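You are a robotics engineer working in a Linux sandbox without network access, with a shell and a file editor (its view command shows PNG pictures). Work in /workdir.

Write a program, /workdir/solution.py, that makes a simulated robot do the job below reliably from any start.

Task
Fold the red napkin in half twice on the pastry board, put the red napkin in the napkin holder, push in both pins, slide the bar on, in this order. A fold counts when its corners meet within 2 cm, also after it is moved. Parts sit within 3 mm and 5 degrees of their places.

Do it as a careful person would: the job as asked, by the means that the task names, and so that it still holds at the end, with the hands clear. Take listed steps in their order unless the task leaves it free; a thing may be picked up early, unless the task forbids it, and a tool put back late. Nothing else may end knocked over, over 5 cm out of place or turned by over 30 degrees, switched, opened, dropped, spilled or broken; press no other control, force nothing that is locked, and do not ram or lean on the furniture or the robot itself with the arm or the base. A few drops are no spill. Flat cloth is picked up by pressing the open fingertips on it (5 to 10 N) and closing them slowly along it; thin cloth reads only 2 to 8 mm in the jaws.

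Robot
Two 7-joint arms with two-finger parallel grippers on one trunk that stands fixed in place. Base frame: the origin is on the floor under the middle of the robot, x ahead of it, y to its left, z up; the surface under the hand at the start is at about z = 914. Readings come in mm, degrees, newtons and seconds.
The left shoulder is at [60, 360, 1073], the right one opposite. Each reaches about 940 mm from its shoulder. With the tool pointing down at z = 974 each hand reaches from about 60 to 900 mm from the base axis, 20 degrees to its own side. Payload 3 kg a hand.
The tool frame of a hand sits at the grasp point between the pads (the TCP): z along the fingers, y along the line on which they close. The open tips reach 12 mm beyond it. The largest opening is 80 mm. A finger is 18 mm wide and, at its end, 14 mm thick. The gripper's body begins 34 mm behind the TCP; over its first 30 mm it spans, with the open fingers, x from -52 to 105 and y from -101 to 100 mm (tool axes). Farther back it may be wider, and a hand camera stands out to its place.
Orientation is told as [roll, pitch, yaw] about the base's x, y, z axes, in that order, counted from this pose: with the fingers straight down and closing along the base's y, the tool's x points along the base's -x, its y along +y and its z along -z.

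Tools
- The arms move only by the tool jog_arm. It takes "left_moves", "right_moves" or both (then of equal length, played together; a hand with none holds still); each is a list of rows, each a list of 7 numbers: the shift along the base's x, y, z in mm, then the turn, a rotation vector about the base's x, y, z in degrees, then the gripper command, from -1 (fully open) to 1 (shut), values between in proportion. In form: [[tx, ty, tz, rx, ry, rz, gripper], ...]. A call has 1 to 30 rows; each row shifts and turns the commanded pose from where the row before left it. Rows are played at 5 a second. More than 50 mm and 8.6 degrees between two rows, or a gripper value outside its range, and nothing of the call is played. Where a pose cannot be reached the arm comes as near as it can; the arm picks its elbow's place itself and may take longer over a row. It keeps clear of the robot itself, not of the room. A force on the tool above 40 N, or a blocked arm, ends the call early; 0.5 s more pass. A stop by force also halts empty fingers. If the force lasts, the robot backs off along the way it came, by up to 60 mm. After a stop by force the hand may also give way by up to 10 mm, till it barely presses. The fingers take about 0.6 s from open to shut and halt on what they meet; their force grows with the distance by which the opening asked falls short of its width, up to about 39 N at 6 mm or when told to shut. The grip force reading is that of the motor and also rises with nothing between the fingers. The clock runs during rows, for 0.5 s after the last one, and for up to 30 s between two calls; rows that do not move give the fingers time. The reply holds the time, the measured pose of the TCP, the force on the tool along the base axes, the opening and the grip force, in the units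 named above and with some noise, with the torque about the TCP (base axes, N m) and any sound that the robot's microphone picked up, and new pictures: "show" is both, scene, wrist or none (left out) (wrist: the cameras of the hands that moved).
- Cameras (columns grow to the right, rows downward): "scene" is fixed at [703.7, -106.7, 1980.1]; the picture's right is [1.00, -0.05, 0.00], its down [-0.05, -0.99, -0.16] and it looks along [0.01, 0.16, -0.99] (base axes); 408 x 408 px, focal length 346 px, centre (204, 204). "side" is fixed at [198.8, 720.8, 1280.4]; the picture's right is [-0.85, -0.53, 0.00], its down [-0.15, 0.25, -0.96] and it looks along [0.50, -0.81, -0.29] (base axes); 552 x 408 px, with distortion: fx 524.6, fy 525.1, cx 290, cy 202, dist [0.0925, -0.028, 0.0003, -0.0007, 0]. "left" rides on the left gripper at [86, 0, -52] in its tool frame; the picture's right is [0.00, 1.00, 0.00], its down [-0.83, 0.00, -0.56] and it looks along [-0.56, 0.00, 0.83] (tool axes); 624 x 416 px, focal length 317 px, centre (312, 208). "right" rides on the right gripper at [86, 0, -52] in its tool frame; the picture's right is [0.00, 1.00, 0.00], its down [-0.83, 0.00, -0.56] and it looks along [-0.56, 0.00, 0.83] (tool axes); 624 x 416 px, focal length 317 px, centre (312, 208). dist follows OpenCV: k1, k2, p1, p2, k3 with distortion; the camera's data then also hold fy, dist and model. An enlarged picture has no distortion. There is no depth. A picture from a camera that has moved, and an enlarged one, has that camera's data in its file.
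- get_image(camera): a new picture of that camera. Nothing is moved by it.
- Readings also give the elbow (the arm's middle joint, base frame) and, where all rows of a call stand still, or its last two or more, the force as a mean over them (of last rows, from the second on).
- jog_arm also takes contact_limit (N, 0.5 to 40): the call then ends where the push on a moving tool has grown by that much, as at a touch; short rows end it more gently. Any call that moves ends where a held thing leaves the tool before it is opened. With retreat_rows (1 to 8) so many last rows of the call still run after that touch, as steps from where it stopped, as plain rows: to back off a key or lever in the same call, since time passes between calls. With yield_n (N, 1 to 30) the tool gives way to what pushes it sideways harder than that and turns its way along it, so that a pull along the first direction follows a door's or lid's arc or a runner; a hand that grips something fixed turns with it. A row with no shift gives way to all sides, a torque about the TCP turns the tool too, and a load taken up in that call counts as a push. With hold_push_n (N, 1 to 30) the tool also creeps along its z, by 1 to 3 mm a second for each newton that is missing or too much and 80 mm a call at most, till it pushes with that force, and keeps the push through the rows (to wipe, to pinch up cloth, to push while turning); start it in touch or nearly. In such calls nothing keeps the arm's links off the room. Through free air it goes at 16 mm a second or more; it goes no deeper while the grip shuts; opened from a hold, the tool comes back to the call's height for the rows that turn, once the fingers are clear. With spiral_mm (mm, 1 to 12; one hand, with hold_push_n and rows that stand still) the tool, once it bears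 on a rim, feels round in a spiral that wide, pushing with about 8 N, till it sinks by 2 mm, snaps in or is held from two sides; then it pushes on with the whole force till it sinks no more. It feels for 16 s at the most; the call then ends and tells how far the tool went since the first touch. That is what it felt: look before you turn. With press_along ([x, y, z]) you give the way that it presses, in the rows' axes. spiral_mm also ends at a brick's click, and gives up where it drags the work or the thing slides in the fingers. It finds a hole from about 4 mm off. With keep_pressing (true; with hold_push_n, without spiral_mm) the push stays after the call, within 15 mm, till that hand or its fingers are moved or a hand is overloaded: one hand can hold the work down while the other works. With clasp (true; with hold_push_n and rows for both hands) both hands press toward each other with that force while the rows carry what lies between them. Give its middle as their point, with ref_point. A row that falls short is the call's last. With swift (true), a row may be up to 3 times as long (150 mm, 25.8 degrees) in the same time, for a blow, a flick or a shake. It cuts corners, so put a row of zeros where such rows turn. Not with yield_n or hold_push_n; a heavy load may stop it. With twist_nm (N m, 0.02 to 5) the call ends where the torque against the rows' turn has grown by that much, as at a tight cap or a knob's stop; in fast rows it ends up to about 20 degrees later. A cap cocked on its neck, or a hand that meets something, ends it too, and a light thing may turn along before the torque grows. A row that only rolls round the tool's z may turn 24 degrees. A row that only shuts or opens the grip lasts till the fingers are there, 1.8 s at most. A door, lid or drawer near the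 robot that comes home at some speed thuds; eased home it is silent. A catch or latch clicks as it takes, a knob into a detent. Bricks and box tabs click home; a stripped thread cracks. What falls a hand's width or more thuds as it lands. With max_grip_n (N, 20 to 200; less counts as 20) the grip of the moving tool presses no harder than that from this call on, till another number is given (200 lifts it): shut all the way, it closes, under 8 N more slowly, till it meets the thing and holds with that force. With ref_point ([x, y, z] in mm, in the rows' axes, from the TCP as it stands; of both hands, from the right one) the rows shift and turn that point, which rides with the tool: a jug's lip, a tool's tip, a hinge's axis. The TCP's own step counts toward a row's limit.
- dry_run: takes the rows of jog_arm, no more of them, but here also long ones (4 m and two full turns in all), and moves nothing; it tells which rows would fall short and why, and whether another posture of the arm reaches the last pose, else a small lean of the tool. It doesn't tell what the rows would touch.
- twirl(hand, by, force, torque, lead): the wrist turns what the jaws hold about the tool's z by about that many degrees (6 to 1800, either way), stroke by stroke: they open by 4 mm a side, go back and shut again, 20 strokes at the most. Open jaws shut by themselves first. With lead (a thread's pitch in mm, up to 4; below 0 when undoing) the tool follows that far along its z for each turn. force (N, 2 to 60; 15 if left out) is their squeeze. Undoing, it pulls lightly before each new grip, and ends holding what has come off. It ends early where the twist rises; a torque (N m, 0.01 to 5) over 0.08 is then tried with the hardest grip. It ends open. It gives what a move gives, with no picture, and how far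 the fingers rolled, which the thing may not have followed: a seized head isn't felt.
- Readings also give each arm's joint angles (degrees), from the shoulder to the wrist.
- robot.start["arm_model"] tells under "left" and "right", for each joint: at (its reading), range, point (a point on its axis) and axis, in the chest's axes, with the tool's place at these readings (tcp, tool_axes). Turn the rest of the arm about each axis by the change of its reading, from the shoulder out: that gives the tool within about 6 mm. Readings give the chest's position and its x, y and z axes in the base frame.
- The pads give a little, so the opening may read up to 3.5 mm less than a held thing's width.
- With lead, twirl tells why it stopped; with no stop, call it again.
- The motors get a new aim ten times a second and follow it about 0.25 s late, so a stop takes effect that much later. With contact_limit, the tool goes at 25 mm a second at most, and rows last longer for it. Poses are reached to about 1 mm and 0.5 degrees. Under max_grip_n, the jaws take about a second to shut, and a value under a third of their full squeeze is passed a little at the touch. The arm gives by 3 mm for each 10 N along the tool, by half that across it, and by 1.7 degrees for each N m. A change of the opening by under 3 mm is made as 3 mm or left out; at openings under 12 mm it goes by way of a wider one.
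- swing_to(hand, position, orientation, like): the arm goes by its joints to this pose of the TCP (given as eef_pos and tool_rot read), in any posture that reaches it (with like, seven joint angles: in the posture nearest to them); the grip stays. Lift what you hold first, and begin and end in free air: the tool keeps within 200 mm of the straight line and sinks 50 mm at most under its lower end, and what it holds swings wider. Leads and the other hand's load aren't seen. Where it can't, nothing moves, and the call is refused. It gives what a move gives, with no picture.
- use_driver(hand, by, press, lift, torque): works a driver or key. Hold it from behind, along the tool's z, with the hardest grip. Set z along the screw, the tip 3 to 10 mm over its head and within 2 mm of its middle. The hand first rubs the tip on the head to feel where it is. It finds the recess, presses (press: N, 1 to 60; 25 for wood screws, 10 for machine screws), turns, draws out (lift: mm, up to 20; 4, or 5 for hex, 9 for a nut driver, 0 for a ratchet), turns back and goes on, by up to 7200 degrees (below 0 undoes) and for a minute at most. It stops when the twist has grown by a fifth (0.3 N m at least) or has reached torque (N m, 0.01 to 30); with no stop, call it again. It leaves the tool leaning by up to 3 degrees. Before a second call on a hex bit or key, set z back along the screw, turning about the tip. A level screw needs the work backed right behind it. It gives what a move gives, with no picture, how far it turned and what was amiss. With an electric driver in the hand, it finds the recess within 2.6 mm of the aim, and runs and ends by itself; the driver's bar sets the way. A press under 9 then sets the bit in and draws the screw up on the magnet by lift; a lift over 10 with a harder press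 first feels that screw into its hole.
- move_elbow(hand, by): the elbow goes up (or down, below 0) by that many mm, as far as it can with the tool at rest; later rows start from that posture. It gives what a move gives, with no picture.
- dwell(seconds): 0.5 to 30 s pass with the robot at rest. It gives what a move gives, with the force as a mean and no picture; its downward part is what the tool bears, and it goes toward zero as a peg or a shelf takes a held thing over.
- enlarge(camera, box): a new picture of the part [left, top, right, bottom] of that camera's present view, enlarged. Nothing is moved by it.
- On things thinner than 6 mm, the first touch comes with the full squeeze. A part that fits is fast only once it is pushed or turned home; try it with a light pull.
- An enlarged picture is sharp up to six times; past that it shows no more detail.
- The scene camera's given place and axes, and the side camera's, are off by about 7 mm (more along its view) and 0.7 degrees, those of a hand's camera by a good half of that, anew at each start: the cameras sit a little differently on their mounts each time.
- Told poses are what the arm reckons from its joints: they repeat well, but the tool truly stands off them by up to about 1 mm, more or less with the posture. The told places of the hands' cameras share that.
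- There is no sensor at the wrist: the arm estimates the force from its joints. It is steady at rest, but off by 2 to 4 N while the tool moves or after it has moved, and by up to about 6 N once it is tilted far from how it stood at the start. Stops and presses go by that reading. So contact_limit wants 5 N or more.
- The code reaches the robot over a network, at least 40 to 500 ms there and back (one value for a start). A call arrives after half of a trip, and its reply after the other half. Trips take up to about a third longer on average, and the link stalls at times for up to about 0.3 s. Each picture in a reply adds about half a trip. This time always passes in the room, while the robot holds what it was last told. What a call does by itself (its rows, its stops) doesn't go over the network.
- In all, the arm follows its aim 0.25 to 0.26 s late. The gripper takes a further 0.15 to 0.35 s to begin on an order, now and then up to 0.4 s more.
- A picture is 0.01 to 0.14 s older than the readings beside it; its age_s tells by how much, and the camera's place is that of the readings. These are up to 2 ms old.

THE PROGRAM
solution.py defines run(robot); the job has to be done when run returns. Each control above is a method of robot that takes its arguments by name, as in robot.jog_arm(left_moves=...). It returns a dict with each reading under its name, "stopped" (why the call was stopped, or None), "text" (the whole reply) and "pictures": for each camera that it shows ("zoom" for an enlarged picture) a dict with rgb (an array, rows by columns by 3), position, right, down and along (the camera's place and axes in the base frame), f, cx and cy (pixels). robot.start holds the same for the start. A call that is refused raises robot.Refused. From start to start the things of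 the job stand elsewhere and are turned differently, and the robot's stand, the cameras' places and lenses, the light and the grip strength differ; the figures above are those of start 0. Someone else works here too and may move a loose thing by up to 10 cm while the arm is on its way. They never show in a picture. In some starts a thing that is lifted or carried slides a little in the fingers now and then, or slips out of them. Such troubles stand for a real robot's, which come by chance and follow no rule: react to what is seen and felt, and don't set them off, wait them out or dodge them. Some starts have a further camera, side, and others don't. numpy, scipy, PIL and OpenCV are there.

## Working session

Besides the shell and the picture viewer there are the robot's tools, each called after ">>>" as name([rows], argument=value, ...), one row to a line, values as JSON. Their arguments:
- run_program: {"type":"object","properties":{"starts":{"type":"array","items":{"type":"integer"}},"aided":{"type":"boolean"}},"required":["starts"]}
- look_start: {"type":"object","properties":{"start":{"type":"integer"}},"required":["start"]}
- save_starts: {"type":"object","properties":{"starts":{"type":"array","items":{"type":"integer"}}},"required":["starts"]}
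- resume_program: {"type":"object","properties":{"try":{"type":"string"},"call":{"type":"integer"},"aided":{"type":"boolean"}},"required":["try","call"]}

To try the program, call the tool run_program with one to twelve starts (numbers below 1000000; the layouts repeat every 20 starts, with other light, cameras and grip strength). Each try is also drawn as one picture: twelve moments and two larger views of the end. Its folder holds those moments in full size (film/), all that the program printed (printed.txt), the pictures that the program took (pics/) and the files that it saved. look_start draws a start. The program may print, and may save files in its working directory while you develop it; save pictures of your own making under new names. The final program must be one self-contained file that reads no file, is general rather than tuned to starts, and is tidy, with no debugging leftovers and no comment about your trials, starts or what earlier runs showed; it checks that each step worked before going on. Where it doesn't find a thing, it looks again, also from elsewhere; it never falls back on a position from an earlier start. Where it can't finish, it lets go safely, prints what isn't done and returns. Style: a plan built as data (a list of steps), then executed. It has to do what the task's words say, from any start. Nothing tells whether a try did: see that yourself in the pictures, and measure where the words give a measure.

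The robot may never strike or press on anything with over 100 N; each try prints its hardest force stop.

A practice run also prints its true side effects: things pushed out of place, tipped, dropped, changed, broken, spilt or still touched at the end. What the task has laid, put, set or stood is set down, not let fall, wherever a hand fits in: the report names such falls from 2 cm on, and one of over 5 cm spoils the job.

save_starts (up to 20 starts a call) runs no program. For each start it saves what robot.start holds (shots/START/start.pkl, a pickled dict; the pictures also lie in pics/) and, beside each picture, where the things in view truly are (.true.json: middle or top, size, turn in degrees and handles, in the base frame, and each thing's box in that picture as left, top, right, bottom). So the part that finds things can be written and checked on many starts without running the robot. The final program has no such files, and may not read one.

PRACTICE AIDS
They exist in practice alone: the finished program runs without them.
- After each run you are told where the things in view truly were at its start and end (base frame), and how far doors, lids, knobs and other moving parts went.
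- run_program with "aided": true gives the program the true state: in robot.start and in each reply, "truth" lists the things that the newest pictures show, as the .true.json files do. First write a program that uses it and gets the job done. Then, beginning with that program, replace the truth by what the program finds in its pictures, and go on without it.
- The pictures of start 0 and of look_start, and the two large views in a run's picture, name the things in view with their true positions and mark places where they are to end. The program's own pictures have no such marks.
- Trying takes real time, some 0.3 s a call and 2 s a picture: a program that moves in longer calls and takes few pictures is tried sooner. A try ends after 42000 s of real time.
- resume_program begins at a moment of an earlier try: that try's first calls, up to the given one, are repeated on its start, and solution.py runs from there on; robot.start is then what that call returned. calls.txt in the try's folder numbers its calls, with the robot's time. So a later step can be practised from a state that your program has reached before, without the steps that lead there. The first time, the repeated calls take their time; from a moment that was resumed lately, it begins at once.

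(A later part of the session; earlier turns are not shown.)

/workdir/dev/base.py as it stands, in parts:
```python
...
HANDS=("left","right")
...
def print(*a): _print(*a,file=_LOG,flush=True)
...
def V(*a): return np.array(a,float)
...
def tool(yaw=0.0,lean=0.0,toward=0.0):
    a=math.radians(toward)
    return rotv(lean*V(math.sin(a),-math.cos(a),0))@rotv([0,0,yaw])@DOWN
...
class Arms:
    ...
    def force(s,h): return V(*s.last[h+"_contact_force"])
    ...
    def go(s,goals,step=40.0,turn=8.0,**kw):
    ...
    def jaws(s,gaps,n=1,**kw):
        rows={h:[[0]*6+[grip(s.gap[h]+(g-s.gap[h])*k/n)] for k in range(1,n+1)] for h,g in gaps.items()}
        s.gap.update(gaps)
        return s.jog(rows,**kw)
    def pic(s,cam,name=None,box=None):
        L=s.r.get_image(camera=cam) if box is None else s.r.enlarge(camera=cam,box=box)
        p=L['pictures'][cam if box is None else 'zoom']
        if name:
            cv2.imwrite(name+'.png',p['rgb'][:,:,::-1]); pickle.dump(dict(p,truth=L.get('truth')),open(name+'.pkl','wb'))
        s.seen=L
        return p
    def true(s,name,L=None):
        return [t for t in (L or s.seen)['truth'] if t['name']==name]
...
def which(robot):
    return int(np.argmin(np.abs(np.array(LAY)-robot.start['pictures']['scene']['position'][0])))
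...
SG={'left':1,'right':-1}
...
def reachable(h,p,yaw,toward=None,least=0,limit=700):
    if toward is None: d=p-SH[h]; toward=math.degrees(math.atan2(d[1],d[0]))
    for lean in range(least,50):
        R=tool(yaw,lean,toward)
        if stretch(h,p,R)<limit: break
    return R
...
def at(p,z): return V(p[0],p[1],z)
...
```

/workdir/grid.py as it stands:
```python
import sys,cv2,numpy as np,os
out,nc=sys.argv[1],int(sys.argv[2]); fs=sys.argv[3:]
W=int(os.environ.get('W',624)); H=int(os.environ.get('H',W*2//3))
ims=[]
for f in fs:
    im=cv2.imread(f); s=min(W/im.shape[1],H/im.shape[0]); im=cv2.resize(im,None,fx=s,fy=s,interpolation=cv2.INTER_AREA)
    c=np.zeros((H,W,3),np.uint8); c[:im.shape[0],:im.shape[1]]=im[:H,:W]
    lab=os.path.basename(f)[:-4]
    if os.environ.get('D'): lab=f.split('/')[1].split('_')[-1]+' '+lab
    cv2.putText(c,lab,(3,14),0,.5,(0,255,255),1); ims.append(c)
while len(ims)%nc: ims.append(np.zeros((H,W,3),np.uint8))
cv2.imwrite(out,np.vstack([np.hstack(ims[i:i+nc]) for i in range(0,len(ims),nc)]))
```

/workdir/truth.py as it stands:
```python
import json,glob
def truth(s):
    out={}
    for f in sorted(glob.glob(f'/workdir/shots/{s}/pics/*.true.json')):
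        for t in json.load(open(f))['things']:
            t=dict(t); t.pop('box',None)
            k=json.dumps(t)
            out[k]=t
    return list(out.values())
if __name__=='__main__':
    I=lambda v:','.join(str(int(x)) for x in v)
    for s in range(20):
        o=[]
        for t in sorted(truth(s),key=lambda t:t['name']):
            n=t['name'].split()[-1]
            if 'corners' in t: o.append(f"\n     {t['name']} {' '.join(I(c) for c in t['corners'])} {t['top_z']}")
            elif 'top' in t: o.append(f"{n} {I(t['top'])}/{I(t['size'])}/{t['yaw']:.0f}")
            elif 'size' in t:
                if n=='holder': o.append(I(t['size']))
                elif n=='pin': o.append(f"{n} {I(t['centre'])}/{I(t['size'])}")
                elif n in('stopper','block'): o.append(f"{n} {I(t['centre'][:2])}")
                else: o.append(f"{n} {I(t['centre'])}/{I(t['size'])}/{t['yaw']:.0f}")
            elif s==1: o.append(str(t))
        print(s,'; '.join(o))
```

View /workdir/v/g.png

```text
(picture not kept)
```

```bash
cd /workdir; D=1 W=390 python3 grid.py v/g.png 4 $(for k in i_left k_left m_left n_left k_right; do ls runs/012_start{0,1,4,17}/${k}.png; done); sed -n '/^RES2/,$p' runs/012_start4/log.txt | grep '^t=' | sed 's/\.0\b//g;s/, /,/g;s/real=[0-9.]* //' | cut -c1-170
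```

```text
t=78 n=15 | l [577.5,143.2,1000.2] [0.1,-0.1,-120] F[2.4,0.8,0.9] gap 79.9 0.1 | r [562.6,-122.4,1010.3] [-0.1,0.1,135.2] F[0.2,-1.6,1.8] gap 12.9 0.1 
t=79.5 n=3 | l [586.2,111.3,988.7] [2.2,-0.1,-138.2] F[1.9,1.8,-0.4] gap 47.9 0.1 
t=81.2 n=2 | l [586.6,111.8,946.2] [2.1,-0.1,-138.2] F[1.4,1.8,-0.5] gap 47.9 0.1 
t=83 n=5 | l [586.7,111.9,939.2] [1.9,0,-138.2] F[3.6,2.5,6.4] gap 47.9 0.1 
t=85.1 n=2 | l [587.2,110.9,939.8] [2.5,0.2,-138.2] F[0.9,1,8] gap 1.7 39.7 
t=86.9 n=5 | l [586.3,103.4,954] [-0.2,-20.1,-103.3] F[1.5,3,-0.8] gap 1.7 39.4 
t=89 n=3 | r [561.4,-5.7,988.4] [-1.8,0.1,132] F[0.4,-1.9,2.7] gap 47.9 0.1 
t=90.8 n=2 | r [561.7,-6.6,946] [-1.9,0,132] F[0.3,-1.8,2.7] gap 47.9 0.1 
t=92.6 n=5 | r [562.2,-6.3,940.2] [-1.9,0,132] F[-0.7,-0.1,3.4] gap 47.9 0 
t=94 n=3 | r [562.4,-0.3,938.9] [-1.9,0.2,132] F[1,-1.7,7.2] gap 47.9 0.5 
t=96.1 n=2 | r [562.4,1.4,939.6] [-2.3,0.1,131.8] F[1.8,-0.3,6.5] gap 2 38.6 
t=98.7 n=5 | r [561.2,4.2,955.4] [-0.1,-19.9,96.7] F[0.8,-2.2,2.3] gap 2 39.3 
t=100.8 n=6 | l [491.3,97.6,994.3] [-0.2,-20,-103.4] F[2.2,1,-0.2] gap 1.7 38.1 | r [490.8,-4.1,995] [-0.1,-19.9,96.7] F[1.3,-1.4,2.8] gap 2 39 
t=105.2 n=14 | l [669,83.4,999.8] [0.1,-19.8,-73] F[2.3,0.5,-0.4] gap 1.7 39.4 | r [668.1,-17.5,999.4] [-0.2,-20,71.1] F[1.4,-2.1,3.2] gap 2 38.8 
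t=108.8 n=6 | l [714.6,80.2,953.4] [-0.1,-20,-66.2] F[0.6,1.9,-1] gap 1.7 38.3 | r [713.8,-21,953.4] [-0.1,-20,64.1] F[0.8,-1.5,2.9] gap 2 39.1 
t=111.3 n=1 | l [714.4,80.3,953.6] [-0.1,-20,-66.2] F[0.9,1.4,-0.9] gap 49.6 0.1 | r [713.6,-21,953.7] [-0.1,-20,64.1] F[0.9,-1.5,2.8] gap 49.6 0.1 
t=112.7 n=3 | l [721.9,92.5,1008.5] [-0.1,-20,-66.2] F[1.2,2.2,-1.2] gap 49.6 0 | r [720.3,-32.3,1008.3] [-0.1,-20,64.1] F[2.1,-2.4,2.3] gap 49.6 0 
t=115.8 n=2 | l [669.6,141.2,1007.3] [-0.1,-20,-66.2] F[0.4,2.5,0.5] gap 12.6 0.1 | r [666.6,-77.9,1006.2] [-0.1,-20,64.1] F[0.2,-1.5,3.4] gap 12.6 0.1 
t=118.8 n=10 | l [697.2,59,991.7] [-0.1,0.1,-135.9] F[2,1.9,0.3] gap 12.6 0.1 | r [623.8,-10.9,994.9] [0,-21.9,43.9] F[2.3,-1.5,4.7] gap 12.6 0.2 
t=120.3 n=3 | l [697.2,59.2,946.9] [-0.1,0.1,-135.8] F[1.6,2.3,0.1] gap 12.6 0.1 | r [623.8,-11,949.5] [0,-22,44] F[1.4,-0.6,4.4] gap 12.6 0.3 
t=122.2 n=5 | l [697.4,58.7,940.6] [0.1,0.2,-135.8] F[0.9,2.4,8.5] gap 12.6 0 | r [623.1,-11.3,947.9] [0.1,-21.9,44] F[1.7,-1.8,3.8] gap 12.6 0 
t=123.2 n=1 | l [696.3,58.8,943.6] [-0.1,0.1,-135.8] F[3,-0.7,-1] gap 12.6 0.1 
t=126.7 n=13 | l [757.4,118,990.9] [-0.1,0.1,-135.8] F[3.1,1.6,-0.3] gap 12.6 0.1 
t=128.5 n=3 | r [623.4,-11.3,1002.3] [0,-21.9,44] F[1.8,-0.2,2] gap 12.6 0.1 
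t=130.7 n=3 | l [670.2,140.6,1007.1] [-0.1,0.1,-135.8] F[0.8,1.6,-0.9] gap 12.6 0.1 | r [666.2,-78,1007.3] [0,-21.9,44] F[0.9,-0.3,3.2] gap 12.6 0 
t=134.7 n=12 | r [696.1,2.7,992.3] [0,-0.1,133.8] F[0.9,-1,2.1] gap 12.6 0.1 | l [626.3,76.2,995] [0.2,-22,-46.4] F[0.9,2.7,-0.5] gap 12.6 0 
t=136.2 n=3 | r [696.6,3.3,948.4] [0,-0.1,133.8] F[1.6,-0.9,2.5] gap 12.6 0 | l [625.7,75.9,950] [0.2,-22,-46.4] F[0.4,2.4,0.1] gap 12.6 0.1 
t=138 n=5 | l [626.1,76.2,942.9] [0.5,-22.1,-46.4] F[-0.9,2.7,7.3] gap 12.6 0.6 | r [696.4,2.9,943.9] [0,-0.1,133.8] F[2.1,-0.9,2.9] gap 12.6 0.1 
t=139 n=1 | r [696.2,2.7,950.2] [0,-0.1,133.8] F[1.1,-1,0.7] gap 12.6 0.1 
t=142.4 n=13 | r [754.3,-58.4,993.4] [0,-0.1,133.8] F[2.1,0,2] gap 12.6 0.1 
t=144.3 n=3 | l [625.6,76.6,999.1] [0,-21.8,-46.3] F[2.3,1.3,-0.3] gap 12.6 0 
t=147.7 n=10 | l [599.9,280,1080.7] [-0.1,-0.2,-59.8] F[3.8,1.9,-0.1] gap 12.6 0.2 | r [705.9,26.4,1079.9] [0,0.1,59.7] F[1.9,-1.5,0.9] gap 12.6 0 
```

View /workdir/v/g.png

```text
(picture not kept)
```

```bash
cd /workdir; python3 - <<'E'
import pickle
from truth import truth
for s in range(20):
    S=pickle.load(open(f'shots/{s}/start.pkl','rb')); P=S['pictures']; T=truth(s)
    n=[t for t in T if t['name']=='red napkin'][0]
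    print(s,[(k[0:2],P[k]['rgb'].shape[1],round(P[k]['f']),'D' if 'dist' in P[k] else '') for k in P if k in('left','right')],'side' in P,[int(v) for v in S['left_eef_pos']+S['right_eef_pos']],[int(v) for v in S['chest position']],int(min(c[0] for c in n['corners'])),[[int(v) for v in t['centre'][:2]]+[int(t['yaw'])] for t in T if t['name'] in('weight bar','pin block')])
E
cat > dev/e11.py <<'E'
def tr(A,name,cam='scene'):
    A.pic(cam); return [(t['centre'],t['yaw'],t['tilt']) for t in A.true(name) if 'centre' in t]
def run(robot):
    A=Arms(robot); A.cams=robot.start['pictures']; s=which(robot); print('start',s,time.time())
    S=robot.start
    for k,(p,R) in enumerate([(V(560,230,1150),(0,0,0)),(V(700,210,1060),(-70,0,0)),(V(660,190,1020),(-150,0,0)),(V(660,190,1030),(-60,20,120))]):
        A.go({h:(p*[1,SG[h],1],tool(R[0]*SG[h],R[1],R[2]*SG[h])) for h in HANDS})
        for h in HANDS: A.pic(h,f'cal{k}_{h}')
    pins=sorted([V(*t['centre']) for t in A.true('brass pin',S)],key=lambda p:p[0]); bar=A.true('weight bar',S)[0]; H=V(*[t for t in A.true('napkin holder',S) if 'top' in t][0]['top'])
    A.go({'left':(at(pins[0]/2+pins[1]/2,1060),tool(-90)),'right':(at(H,1080),tool(90))})
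    A.pic('left','pins_left');A.pic('right','holder_right')
    for k,(p,sx) in enumerate(zip(pins,(116,-116))):
        q=H+V(sx,0,0); A.gap={'left':30,'right':30}
        A.go({'left':(at(p,1005),tool(-90)),'right':(at(q,1000),tool(90))}); A.pic('left',f'pin{k}_left'); A.pic('right',f'socket{k}_right')
        A.go({'left':(at(p+V(0,2*k,0),962),None)},step=20); A.jaws({'left':0}); A.pic('left',f'pinheld{k}_left')
        A.go({'left':(at(p,966),None)}); A.go({'left':(at(p,1010),None)},step=15)
        print(tr(A,'brass pin','left'),tr(A,'pin block'))
        m=V(560,0,0)
        A.go({'left':(at(m,1010),None)}); A.go({'left':(at(m,964),None)},step=20); A.go({'left':(at(m,954),None)},step=1.5,contact_limit=5)
        print(tr(A,'brass pin','left'))
        A.jaws({'left':30}); A.go({'left':(at(m,1010),None)},step=20); A.pic('left',f'stood{k}_left'); print(tr(A,'brass pin','left'))
        A.go({'left':(V(600,280,1030),None),'right':(at(m,1005),None)}); A.pic('right',f'stood{k}_right')
        A.go({'right':(at(m,960),None)},step=20); A.jaws({'right':0}); A.go({'right':(at(m,1000),None)},step=20); print(tr(A,'brass pin','right'))
        A.go({'right':(at(q,1000),None)}); A.pic('right',f'over{k}_right')
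        A.go({'right':(at(q,992),None)})
        for z in range(988,955,-4):
            L=A.go({'right':(at(q,z),None)},step=2)
            if L['stopped'] or A.force('right')[2]>30: break
        print(tr(A,'brass pin','right'))
        A.jaws({'right':30}); A.go({'right':(at(q,1010),None)},step=20);A.pic('right',f'in{k}_right'); print(tr(A,'brass pin','right'))
    b=V(*bar['centre']); y=(bar['yaw']+135)%180-135; A.gap={'left':44,'right':44}
    A.go({'left':(at(b,1070),tool(y-90))}); A.pic('left','bar0_left')
    A.go({'left':(at(b,1010),tool(y))}); A.pic('left','bar1_left')
    A.go({'left':(at(b,929),None)},step=20); A.jaws({'left':0}); A.go({'left':(at(b,980),None)},step=15); print(A.last['left_wrist_torque'],tr(A,'weight bar','left'))
    m=V(720,90,0)
    A.go({'left':(at(m,980),tool(0))}); A.pic('right','barheld_right'); A.go({'left':(at(m,950),None)}); A.go({'left':(at(m,936),None)},step=2,contact_limit=12)
    A.jaws({'left':44}); A.go({'left':(at(m,1010),None)})
    A.go({'left':(V(600,400,1080),None),'right':(at(m,1010),reachable('right',at(m,945),0,0))}); A.pic('right','bar2_right')
    A.go({'right':(at(m,945),None)},step=20); A.jaws({'right':0}); A.go({'right':(at(m,1020),None)},step=15); print(tr(A,'weight bar','right'))
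    A.go({'right':(at(H,1020),None)}); A.pic('right','bar3_right'); print(tr(A,'weight bar','right'))
    A.go({'right':(at(H,930),None)},step=4,contact_limit=14); print(tr(A,'weight bar','right'))
    A.jaws({'right':44}); A.go({'right':(at(H,1080),None)}); A.go({'right':(at(H,1080),tool(90))}); A.pic('right','end_right')
    print(time.time())
E
cat dev/base.py dev/e11.py > solution.py
```

```text
0 [('ri', 624, 317, ''), ('le', 624, 317, '')] True [505, 300, 1239, 559, -192, 1253] [0, 0, 1073] 606 [[666, 314, -3], [672, 369, -2]]
1 [('ri', 624, 317, ''), ('le', 624, 317, '')] True [604, 291, 1188, 599, -265, 1213] [0, 0, 1072] 568 [[697, 271, 7], [697, 363, -20]]
2 [('ri', 624, 317, ''), ('le', 624, 317, '')] True [556, 238, 1160, 604, -123, 1202] [0, 0, 1073] 593 [[701, 310, 5], [728, 405, 19]]
3 [('ri', 624, 317, ''), ('le', 624, 317, '')] True [632, 287, 1240, 672, -153, 1175] [0, 0, 1073] 607 [[683, 328, -3], [661, 397, -13]]
4 [('ri', 624, 317, ''), ('le', 624, 317, '')] True [548, 280, 1205, 610, -159, 1229] [0, 0, 1073] 561 [[689, 304, 2], [634, 394, -37]]
5 [('ri', 624, 317, ''), ('le', 624, 317, '')] True [494, 316, 1239, 512, -183, 1219] [0, 0, 1073] 573 [[722, 313, 5], [624, 414, 30]]
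6 [('ri', 624, 317, ''), ('le', 624, 317, '')] True [553, 317, 1182, 533, -166, 1215] [0, 0, 1072] 575 [[669, 257, 4], [726, 341, 33]]
7 [('ri', 624, 317, ''), ('le', 624, 317, '')] True [605, 317, 1253, 501, -156, 1159] [0, 0, 1073] 602 [[572, 313, 88], [697, 281, 16]]
8 [('ri', 624, 317, ''), ('le', 624, 317, '')] True [587, 307, 1260, 637, -221, 1244] [0, 0, 1073] 606 [[708, 317, 4], [598, 412, -27]]
9 [('ri', 624, 317, ''), ('le', 624, 317, '')] True [264, 589, 1181, 609, -148, 1176] [0, 0, 1072] 591 [[822, 307, 4]]
10 [('ri', 624, 317, ''), ('le', 624, 317, '')] True [560, 296, 1250, 484, -183, 1249] [0, 0, 1073] 573 [[749, 328, 0], [647, 396, 7]]
11 [('ri', 624, 317, ''), ('le', 624, 317, '')] True [555, 243, 1205, 473, -106, 1238] [0, 0, 1073] 563 [[727, 319, 6], [623, 397, -19]]
12 [('ri', 624, 317, ''), ('le', 624, 317, '')] True [443, 284, 1206, 581, -221, 1156] [0, 0, 1073] 583 [[778, 369, -91], [693, 335, 32]]
13 [('ri', 624, 317, ''), ('le', 624, 317, '')] True [600, 291, 1220, 645, -267, 1189] [0, 0, 1073] 593 [[701, 270, 5], [671, 375, -10]]
14 [('ri', 624, 317, ''), ('le', 624, 317, '')] True [605, 287, 1249, 554, -159, 1261] [0, 0, 1073] 592 [[666, 273, 1], [706, 359, -18]]
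15 [('ri', 624, 317, ''), ('le', 624, 317, '')] True [493, 286, 1242, 534, -166, 1207] [0, 0, 1072] 574 [[713, 332, -2], [693, 390, -1]]
16 [('ri', 624, 317, ''), ('le', 624, 317, '')] True [448, 288, 1226, 642, -218, 1214] [0, 0, 1073] 586 [[672, 322, 6], [730, 415, -18]]
17 [('ri', 624, 317, ''), ('le', 624, 317, '')] True [476, 267, 1203, 539, -132, 1240] [0, 0, 1073] 606 [[728, 302, 1], [631, 392, 24]]
18 [('ri', 624, 317, ''), ('le', 624, 317, '')] True [609, 284, 1198, 544, -170, 1233] [0, 0, 1073] 587 [[697, 303, -2], [661, 381, 5]]
19 [('ri', 624, 317, ''), ('le', 624, 317, '')] True [603, 319, 1159, 622, -235, 1250] [0, 0, 1073] 582 [[676, 331, -1], [720, 400, -1]]
```

>>> run_program(starts=[0,17], aided=true)

```text
start 0: the program ran to its end; ended at 140 s after 126 calls; force stops 2, the hardest at 40 N; side effects: none; picture: runs/013_start0/film.png
truly, at the start (base frame, mm): red napkin middle [755.0, 17.0, 927.0], its own corners [[606.0, 157.0, 915.0], [612.0, -124.0, 915.0], [905.0, -128.0, 927.0], [900.0, 166.0, 927.0]], 97% lying open; pastry board top [809.0, 14.0, 926.0], turned -89.0 degrees; napkin holder top [690.0, -300.0, 922.0], turned 0.0 degrees; weight bar middle [666.0, 314.0, 923.0], turned -3.0 degrees; brass pin middle [647.0, 370.0, 946.0], turned -92.0 degrees; brass pin middle [697.0, 368.0, 946.0], turned -92.0 degrees; bottle stopper middle [661.0, 253.0, 924.0], turned -174.0 degrees; pin block middle [672.0, 369.0, 924.0], turned -2.0 degrees; napkin holder middle [690.0, -300.0, 927.0], turned 0.0 degrees
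truly, at the end (base frame, mm): red napkin middle [755.0, 17.0, 927.0], its own corners [[606.0, 157.0, 915.0], [612.0, -124.0, 915.0], [905.0, -128.0, 927.0], [900.0, 166.0, 927.0]], 97% lying open; pastry board top [809.0, 14.0, 926.0], turned -89.0 degrees; napkin holder top [692.0, -300.0, 922.0], turned 0.0 degrees; weight bar middle [666.0, 314.0, 923.0], turned -3.0 degrees; brass pin middle [808.0, -300.0, 950.0], turned -93.0 degrees; brass pin middle [576.0, -300.0, 950.0], turned -93.0 degrees; napkin holder middle [692.0, -300.0, 927.0], turned 0.0 degrees; pin block middle [672.0, 369.0, 924.0], turned -3.0 degrees; bottle stopper middle [661.0, 253.0, 924.0], turned -174.0 degrees; cutlery drawer middle [736.0, -255.0, 786.0], slid to 0.0 (shut 0.0, open 380.0); pastry board middle [809.0, 14.0, 920.0], turned -89.0 degrees; towel drawer middle [737.0, 172.0, 787.0], slid to 0.0 (shut 0.0, open 380.0); tea towel middle [960.0, 501.0, 917.0], its own corners [[793.0, 615.0, 915.0], [795.0, 611.0, 917.0], [802.0, 612.0, 918.0], [807.0, 612.0, 920.0]], 27% lying open
truly, parts that move: cutlery drawer slides from 0 (shut) to 380 (open) mm: 0 at the start, 0 to 0 on the way, 0 at the end; towel drawer slides from 0 (shut) to 380 (open) mm: 0 at the start, 0 to 0 on the way, 0 at the end; wrap drawer slides from 0 (shut) to 380 (open) mm: 0 at the start, 0 to 0 on the way, 0 at the end

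start 17: the program ran to its end; ended at 139 s after 126 calls; force stops 0; side effects: none; picture: runs/013_start17/film.png
truly, at the start (base frame, mm): red napkin middle [758.0, 42.0, 927.0], its own corners [[606.0, 182.0, 927.0], [612.0, -99.0, 927.0], [908.0, -103.0, 927.0], [904.0, 191.0, 927.0]], 98% lying open; pastry board top [742.0, 14.0, 926.0], turned -91.0 degrees; napkin holder top [690.0, -300.0, 922.0], turned 0.0 degrees; weight bar middle [728.0, 302.0, 923.0], turned 1.0 degrees; brass pin middle [608.0, 382.0, 946.0], turned -66.0 degrees; brass pin middle [654.0, 402.0, 946.0], turned -66.0 degrees; bottle stopper middle [661.0, 253.0, 924.0], turned -174.0 degrees; pin block middle [631.0, 392.0, 924.0], turned 24.0 degrees; napkin holder middle [690.0, -300.0, 927.0], turned 0.0 degrees; pastry board middle [742.0, 14.0, 920.0], turned -91.0 degrees
truly, at the end (base frame, mm): red napkin middle [758.0, 42.0, 927.0], its own corners [[606.0, 182.0, 927.0], [612.0, -99.0, 927.0], [908.0, -103.0, 927.0], [904.0, 191.0, 927.0]], 98% lying open; pastry board top [742.0, 14.0, 926.0], turned -91.0 degrees; napkin holder top [692.0, -300.0, 922.0], turned 0.0 degrees; weight bar middle [692.0, -299.0, 949.0], turned 0.0 degrees; brass pin middle [808.0, -300.0, 950.0], turned -73.0 degrees; brass pin middle [576.0, -300.0, 950.0], turned -75.0 degrees; napkin holder middle [692.0, -300.0, 927.0], turned 0.0 degrees; pin block middle [631.0, 391.0, 924.0], turned 24.0 degrees; bottle stopper middle [661.0, 253.0, 924.0], turned -174.0 degrees; cutlery drawer middle [736.0, -255.0, 786.0], slid to 0.0 (shut 0.0, open 380.0); wrap drawer middle [740.0, 527.0, 789.0], slid to 0.0 (shut 0.0, open 380.0); pastry board middle [742.0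, 14.0, 920.0], turned -91.0 degrees; towel drawer middle [737.0, 172.0, 787.0], slid to 0.0 (shut 0.0, open 380.0); tea towel middle [960.0, 501.0, 917.0], its own corners [[793.0, 615.0, 915.0], [795.0, 611.0, 917.0], [802.0, 612.0, 918.0], [807.0, 612.0, 920.0]], 27% lying open
truly, parts that move: cutlery drawer slides from 0 (shut) to 380 (open) mm: 0 at the start, 0 to 0 on the way, 0 at the end; towel drawer slides from 0 (shut) to 380 (open) mm: 0 at the start, 0 to 0 on the way, 0 at the end; wrap drawer slides from 0 (shut) to 380 (open) mm: 0 at the start, 0 to 0 on the way, 0 at the end
```

```bash
cd /workdir; d=$(ls -d runs/*_start0 | tail -1); sed 's/\.0\b//g;s/, /,/g;s/real=[0-9.]* //' $d/log.txt | tail -n +7 | cut -c1-150; W=520 python3 grid.py v/g.png 3 $d/{cal0_left,cal0_right,pins_left,holder_right,pin0_left,socket0_right,pinheld0_left,over0_right,in0_right,bar0_left,bar3_right,end_right}.png
```

```text
t=16.1 n=4 | l [647.2,370.1,1004.2] [-0.1,0.3,-90] F[-1.4,2.2,1.1] gap 29.8 0.1 | r [806.6,-300.5,999.2] [-0.1,0.1,89.9] F[-1,-0.3,-1.5] gap 30.2 0 
t=17.9 n=3 | l [647.4,370,961.9] [-0.1,0.3,-90] F[-0.9,2.9,-0.2] gap 29.8 0 
t=19.2 n=1 | l [647.5,370,961.4] [-0.1,0.3,-90] F[-1.4,3.3,-0.9] gap 8 38.7 
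t=20.3 n=1 | l [647.8,369.9,965.7] [-0.1,0.3,-90] F[-0.7,3.9,-1.8] gap 8 39.5 
t=21.6 n=3 | l [647.4,369.9,1009.5] [-0.1,0.3,-90] F[-0.8,2.5,-0.7] gap 8 38.7 
[([647,370,994],-92,0),([697,368,946],-92,0)] [([672,369,924],-2,0)]
t=24.8 n=10 | l [560.4,0.1,1009.6] [-0.1,0.3,-90] F[-1.5,3.2,0.6] gap 8 38.9 
t=26.1 n=3 | l [560.7,0,963.1] [-0.1,0.3,-90] F[-0.9,2.9,0.3] gap 8 39.1 
t=28.4 n=7 | l [560.9,0.1,956.7] [-0.2,0.3,-90] F[-1,3,0.5] gap 8 38.7 stopped in row 7 (left hand): the force on the tool changed by as much as was a
   >> stopped in row 7 (left hand): the force on the tool changed by as much as was asked; the commanded pose now lies on the row's line,as far along 
[([560,0,942],-92,0),([697,368,946],-92,0)]
t=29.9 n=1 | l [561,0.1,956.7] [-0.2,0.3,-90] F[-1.1,3.1,0.6] gap 30 0 
t=31.2 n=3 | l [559.7,0.4,1010.4] [-0.1,0.3,-90] F[-0.3,5.3,-0.2] gap 30 0 
[([560,0,942],-92,0),([697,368,946],-92,0)]
t=34.4 n=10 | l [599.6,280.9,1030.6] [-0.1,0,-90.1] F[-0.8,1.5,1.2] gap 30 0 | r [559.8,-0,1004] [-0.3,0.2,89.8] F[1.5,0.5,-1] gap 30.2 0.1 
t=35.9 n=3 | r [560.3,-0.6,958.6] [-0.1,0.1,89.9] F[-0.1,0.1,0.5] gap 30.2 0.1 
t=37.2 n=1 | r [560.3,-0.7,959] [-0.1,0.1,89.9] F[-0.2,0.2,0.5] gap 8 39.1 
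t=38.3 n=2 | r [560.5,-0.5,999.6] [-0.1,0.1,89.9] F[-0.6,0,-2.6] gap 8 38.9 
[([560,0,983],-92,0),([697,368,946],-92,0)]
t=41.1 n=10 | r [806,-300.4,999.6] [-0.1,0,89.9] F[-1.5,-0.3,-1] gap 8 38.6 
t=42.4 n=1 | r [806.1,-300.2,991.4] [-0.2,0.1,89.9] F[-0.9,0.4,1.3] gap 8 39.3 
t=43.5 n=2 | r [806,-300.4,987.4] [-0.1,0.1,89.9] F[-0.8,0.5,0.3] gap 8 38.8 
t=44.5 n=2 | r [806.1,-300,983.6] [-0.1,0.1,89.9] F[-0.6,-0.1,0.7] gap 8 39.1 
t=45.6 n=2 | r [806.1,-300.4,978.9] [-0.1,0.1,89.9] F[-0.7,-0.3,0.1] gap 8 38.9 
t=46.7 n=2 | r [806.1,-300.4,975.3] [-0.1,0.1,89.9] F[-0.5,-0.3,0] gap 8 39.2 
t=47.8 n=2 | r [806.3,-300.2,971.1] [-0.1,0.1,89.9] F[-0.4,-0.1,-0.5] gap 8 38.9 
t=48.8 n=2 | r [806,-300.4,967.6] [-0.1,0.1,89.9] F[-0.9,0.7,0.7] gap 8 38.9 
t=49.9 n=2 | r [806.3,-300.3,966.9] [-0.2,0.1,89.9] F[-2.1,0.6,5.7] gap 8 39.5 
   >> OFF right [-0.4  0.3 -6.8]
t=50.9 n=2 | r [806.4,-300.3,966.8] [-0.3,0.1,89.9] F[-4.7,0.4,11.8] gap 8 39.5 
   >> OFF right [ -0.5   0.2 -10.8]
t=52.8 n=6 | r [806.5,-300.2,966.8] [-0.9,0.1,89.8] F[-6.9,-1.8,28.1] gap 8 38.9 
[([806,-300,950],-93,0),([697,368,946],-92,0)]
t=55.4 n=1 | r [806.8,-300.4,966.5] [-0.9,0.1,89.8] F[-0.9,0.6,1.4] gap 30 0 
   >> OFF right [ 0.5 -0.6 18.3]
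t=56.7 n=3 | r [805.5,-299.4,991.7] [-0.1,0,89.8] F[-0.5,0.6,-2] gap 30 0.1 
[([807,-300,950],-93,0),([697,368,946],-92,0)]
t=59.2 n=6 | l [696.4,368.7,1004.4] [0.1,0,-90.1] F[-0.6,2.5,0.2] gap 30 0 | r [573.1,-300.1,1000.1] [-0.2,0,89.8] F[-0.4,-0.5,-0.1] gap 30 0.1 
t=61.2 n=3 | l [696.7,370.4,962] [0.2,0.1,-90.1] F[-1.5,3.7,0.4] gap 30 0 
t=62.5 n=1 | l [696.9,370.3,962] [0.2,-0.4,-90.1] F[-1.4,4.4,0.9] gap 8 39.3 
t=63.6 n=1 | l [696.6,368.5,966.5] [0.2,-0.4,-90.1] F[-1.9,4.4,-0.6] gap 8 38.7 
t=64.9 n=3 | l [696.4,368.1,1009.9] [0.1,-0.4,-90.1] F[-1.3,4.3,-0.3] gap 8 38.6 
[([807,-300,950],-93,0),([696,366,994],-92,0)] [([672,368,924],-3,0)]
t=68.1 n=10 | l [560.5,0.1,1010.2] [0.1,-0.2,-89.9] F[-1.7,3.5,1] gap 8 39.1 
t=69.3 n=3 | l [559.9,0.4,964.6] [0.1,-0.2,-90] F[-1.1,2.2,-1.1] gap 8 38.7 
t=71.5 n=7 | l [560.1,0.4,958] [0.1,-0.2,-90] F[-0.8,3.4,-1.2] gap 8 39 stopped in row 7 (left hand): the force on the tool changed by as much as was 
   >> stopped in row 7 (left hand): the force on the tool changed by as much as was asked; the commanded pose now lies on the row's line,as far along 
[([807,-300,950],-93,0),([560,-1,942],-92,0)]
t=73.2 n=1 | l [560.1,0.4,958] [0.1,-0.2,-90] F[-0.8,3.4,-1.2] gap 30 0.1 
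t=74.5 n=3 | l [559.7,0.8,1010.1] [0.1,-0.2,-90] F[-1.8,2.3,-0.5] gap 30 0 
[([807,-300,950],-93,0),([560,-1,942],-92,0)]
t=77.3 n=8 | l [599.9,279.8,1030.6] [0.2,-0.3,-90.1] F[-2,3.4,0.2] gap 30 0.1 | r [558.4,-0.5,1004.1] [-0.1,0.2,89.8] F[0.4,-0.4,-2.2] gap 30 0.1 
t=78.8 n=3 | r [558.8,-0.3,959.6] [-0.1,0.1,89.8] F[-0.5,0.7,0.1] gap 30 0 
t=80.1 n=1 | r [558.9,-0.5,959.4] [-0.1,0.1,89.8] F[-0.3,0.6,0.1] gap 8 39.4 
t=81.1 n=2 | r [558.9,-0.2,999.6] [-0.1,0.1,89.8] F[1,-0.9,-3.3] gap 8 39.2 
[([807,-300,950],-93,0),([559,-1,982],-92,0)]
t=83.6 n=8 | r [573,-300.4,999.5] [-0.1,0,89.8] F[0,2.2,-0.7] gap 8 38.6 
t=84.8 n=1 | r [572.8,-299.8,991.9] [-0.1,0.1,89.8] F[-1.1,-0.3,0.1] gap 8 38.5 
t=85.8 n=2 | r [573.8,-299.9,987.9] [-0.1,0.1,89.8] F[0,-0.2,0.7] gap 8 39.2 
t=86.9 n=2 | r [573.4,-299.9,984.4] [-0.2,0,89.8] F[-0.4,1.5,0.7] gap 8 39.4 
t=87.9 n=2 | r [573.8,-300,979.2] [-0.1,0,89.8] F[-0.3,0.7,-0.5] gap 8 39 
t=89 n=2 | r [573.9,-299.9,975.6] [-0.1,0.1,89.8] F[-1.5,0.2,1] gap 8 38.9 
t=90.1 n=2 | r [573.6,-299.8,971.5] [0,0.1,89.8] F[-0.9,0.3,0.3] gap 8 38.3 
t=91.2 n=2 | r [573.6,-299.8,967.4] [-0.1,0.1,89.8] F[-0.3,-0.1,0.5] gap 8 38.7 
t=92.2 n=2 | r [574,-299.8,967.2] [-0.1,0.1,89.8] F[-2.1,0.1,7.4] gap 8 39.2 
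   >> OFF right [ 0.  -0.2 -7.2]
t=93.3 n=2 | r [574,-299.8,967.2] [-0.3,0.1,89.8] F[-1.7,-0.3,14.7] gap 8 38.8 
t=95.4 n=6 | r [576.4,-299.4,967.2] [-0.8,0.2,89.8] F[-1.6,1.2,3.7] gap 8 39.1 stopped in row 6 (right hand): the force on the tool passed its limit a
   >> stopped in row 6 (right hand): the force on the tool passed its limit at 40 N (the readings are from after the stop); the commanded pose is now 
[([808,-300,950],-93,0),([576,-300,950],-93,0)]
t=96.9 n=1 | r [576.4,-299.3,966.1] [-0.8,0.2,89.8] F[0.1,1.4,0.7] gap 30 0 
t=98.2 n=3 | r [573.9,-300.4,1009.5] [-0.8,0.2,89.8] F[-0.1,-0.4,-1.9] gap 30 0.2 
[([808,-300,950],-93,0),([576,-300,950],-93,0)]
t=100 n=3 | l [666.4,314.3,1070.6] [0,-0.2,-92.9] F[-1.4,3.4,-0.6] gap 44 0.1 
t=103.4 n=12 | l [666,314.8,1010.3] [-0.2,0.2,-3] F[-1,3.2,-1.2] gap 44 0.1 
t=105.4 n=5 | l [665,314.6,945.7] [-0.2,0.1,-3.2] F[-1.1,2.9,-0.1] gap 44 0.1 stopped in row 5 (left hand): the force on the tool passed its limit at 
   >> stopped in row 5 (left hand): the force on the tool passed its limit at 40 N (the readings are from after the stop); the commanded pose is now t
t=106.6 n=1 | l [665,314.7,945.7] [-0.2,0.1,-3.2] F[-1.2,2.9,-0.2] gap 0 29.2 
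t=107.9 n=3 | l [666.3,313.4,980.7] [-0.2,0.1,-3.2] F[-0.7,2.9,0.8] gap 0 29.1 
[-0.32,-0.17,0] [([666,314,923],-3,0)]
t=110 n=6 | l [720.1,89.9,979.7] [0.1,0,-0.1] F[-1.4,2.7,0.6] gap 0 29.1 
t=111.3 n=1 | l [720.3,90.2,950.5] [0,0,-0.2] F[-0.2,1.8,-0.3] gap 0 28.4 
t=113.4 n=7 | l [720.8,90.1,939.9] [-0.1,-0.1,-0.2] F[-0.6,3.9,4.8] gap 0 29.3 
t=115.3 n=1 | l [720.7,90.1,940.1] [0,0,-0.2] F[0.7,3.3,0] gap 43.9 0 
t=116.4 n=2 | l [720.5,90.3,1009.9] [-0.1,0,-0.2] F[-0.4,3,-1.6] gap 44 0.2 
t=119.6 n=12 | l [600,400.4,1079.4] [-0.1,-0.1,-0.1] F[-1.2,3.4,-1.2] gap 44 0 | r [719.7,90.7,1008.5] [-0.1,-5,0.2] F[0.3,-1.1,-1.1] gap 44 0 
t=121.3 n=4 | r [720.5,89.5,944.1] [-0.2,-5.1,0] F[-0.4,-0.6,0.3] gap 44 0 
t=123.1 n=1 | r [720.5,89.5,944.4] [-0.1,-5.1,0] F[-0.7,-1.1,0] gap 0 30.2 
t=124.8 n=5 | r [720.3,89.7,1018.7] [-0.2,-5,0] F[-0.9,-1.1,-0.2] gap 0 30.6 
[([666,314,923],-3,0)]
t=127.7 n=10 | r [690,-300.4,1019.5] [0.1,-5.1,0] F[0,0.1,-0.4] gap 0 30.3 
[([666,314,923],-3,0)]
t=133.5 n=23 | r [690.5,-300.5,934.8] [-0.1,-5.1,0] F[-2.9,-0.9,9.8] gap 0 30.2 
[([666,314,923],-3,0)]
t=135.5 n=1 | r [690.4,-300.6,934.8] [-0.1,-5,0] F[-0.2,-0.3,0.1] gap 43.9 0.1 
t=136.9 n=4 | r [689.7,-300.3,1080.2] [-0.1,-5,0] F[-0.7,-0.8,-1.8] gap 44 0 
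t=140 n=12 | r [690.1,-300.2,1080.5] [-0.1,-0.1,90] F[-0.1,0.3,-0.8] gap 44 0 
1798715845.3753195
```

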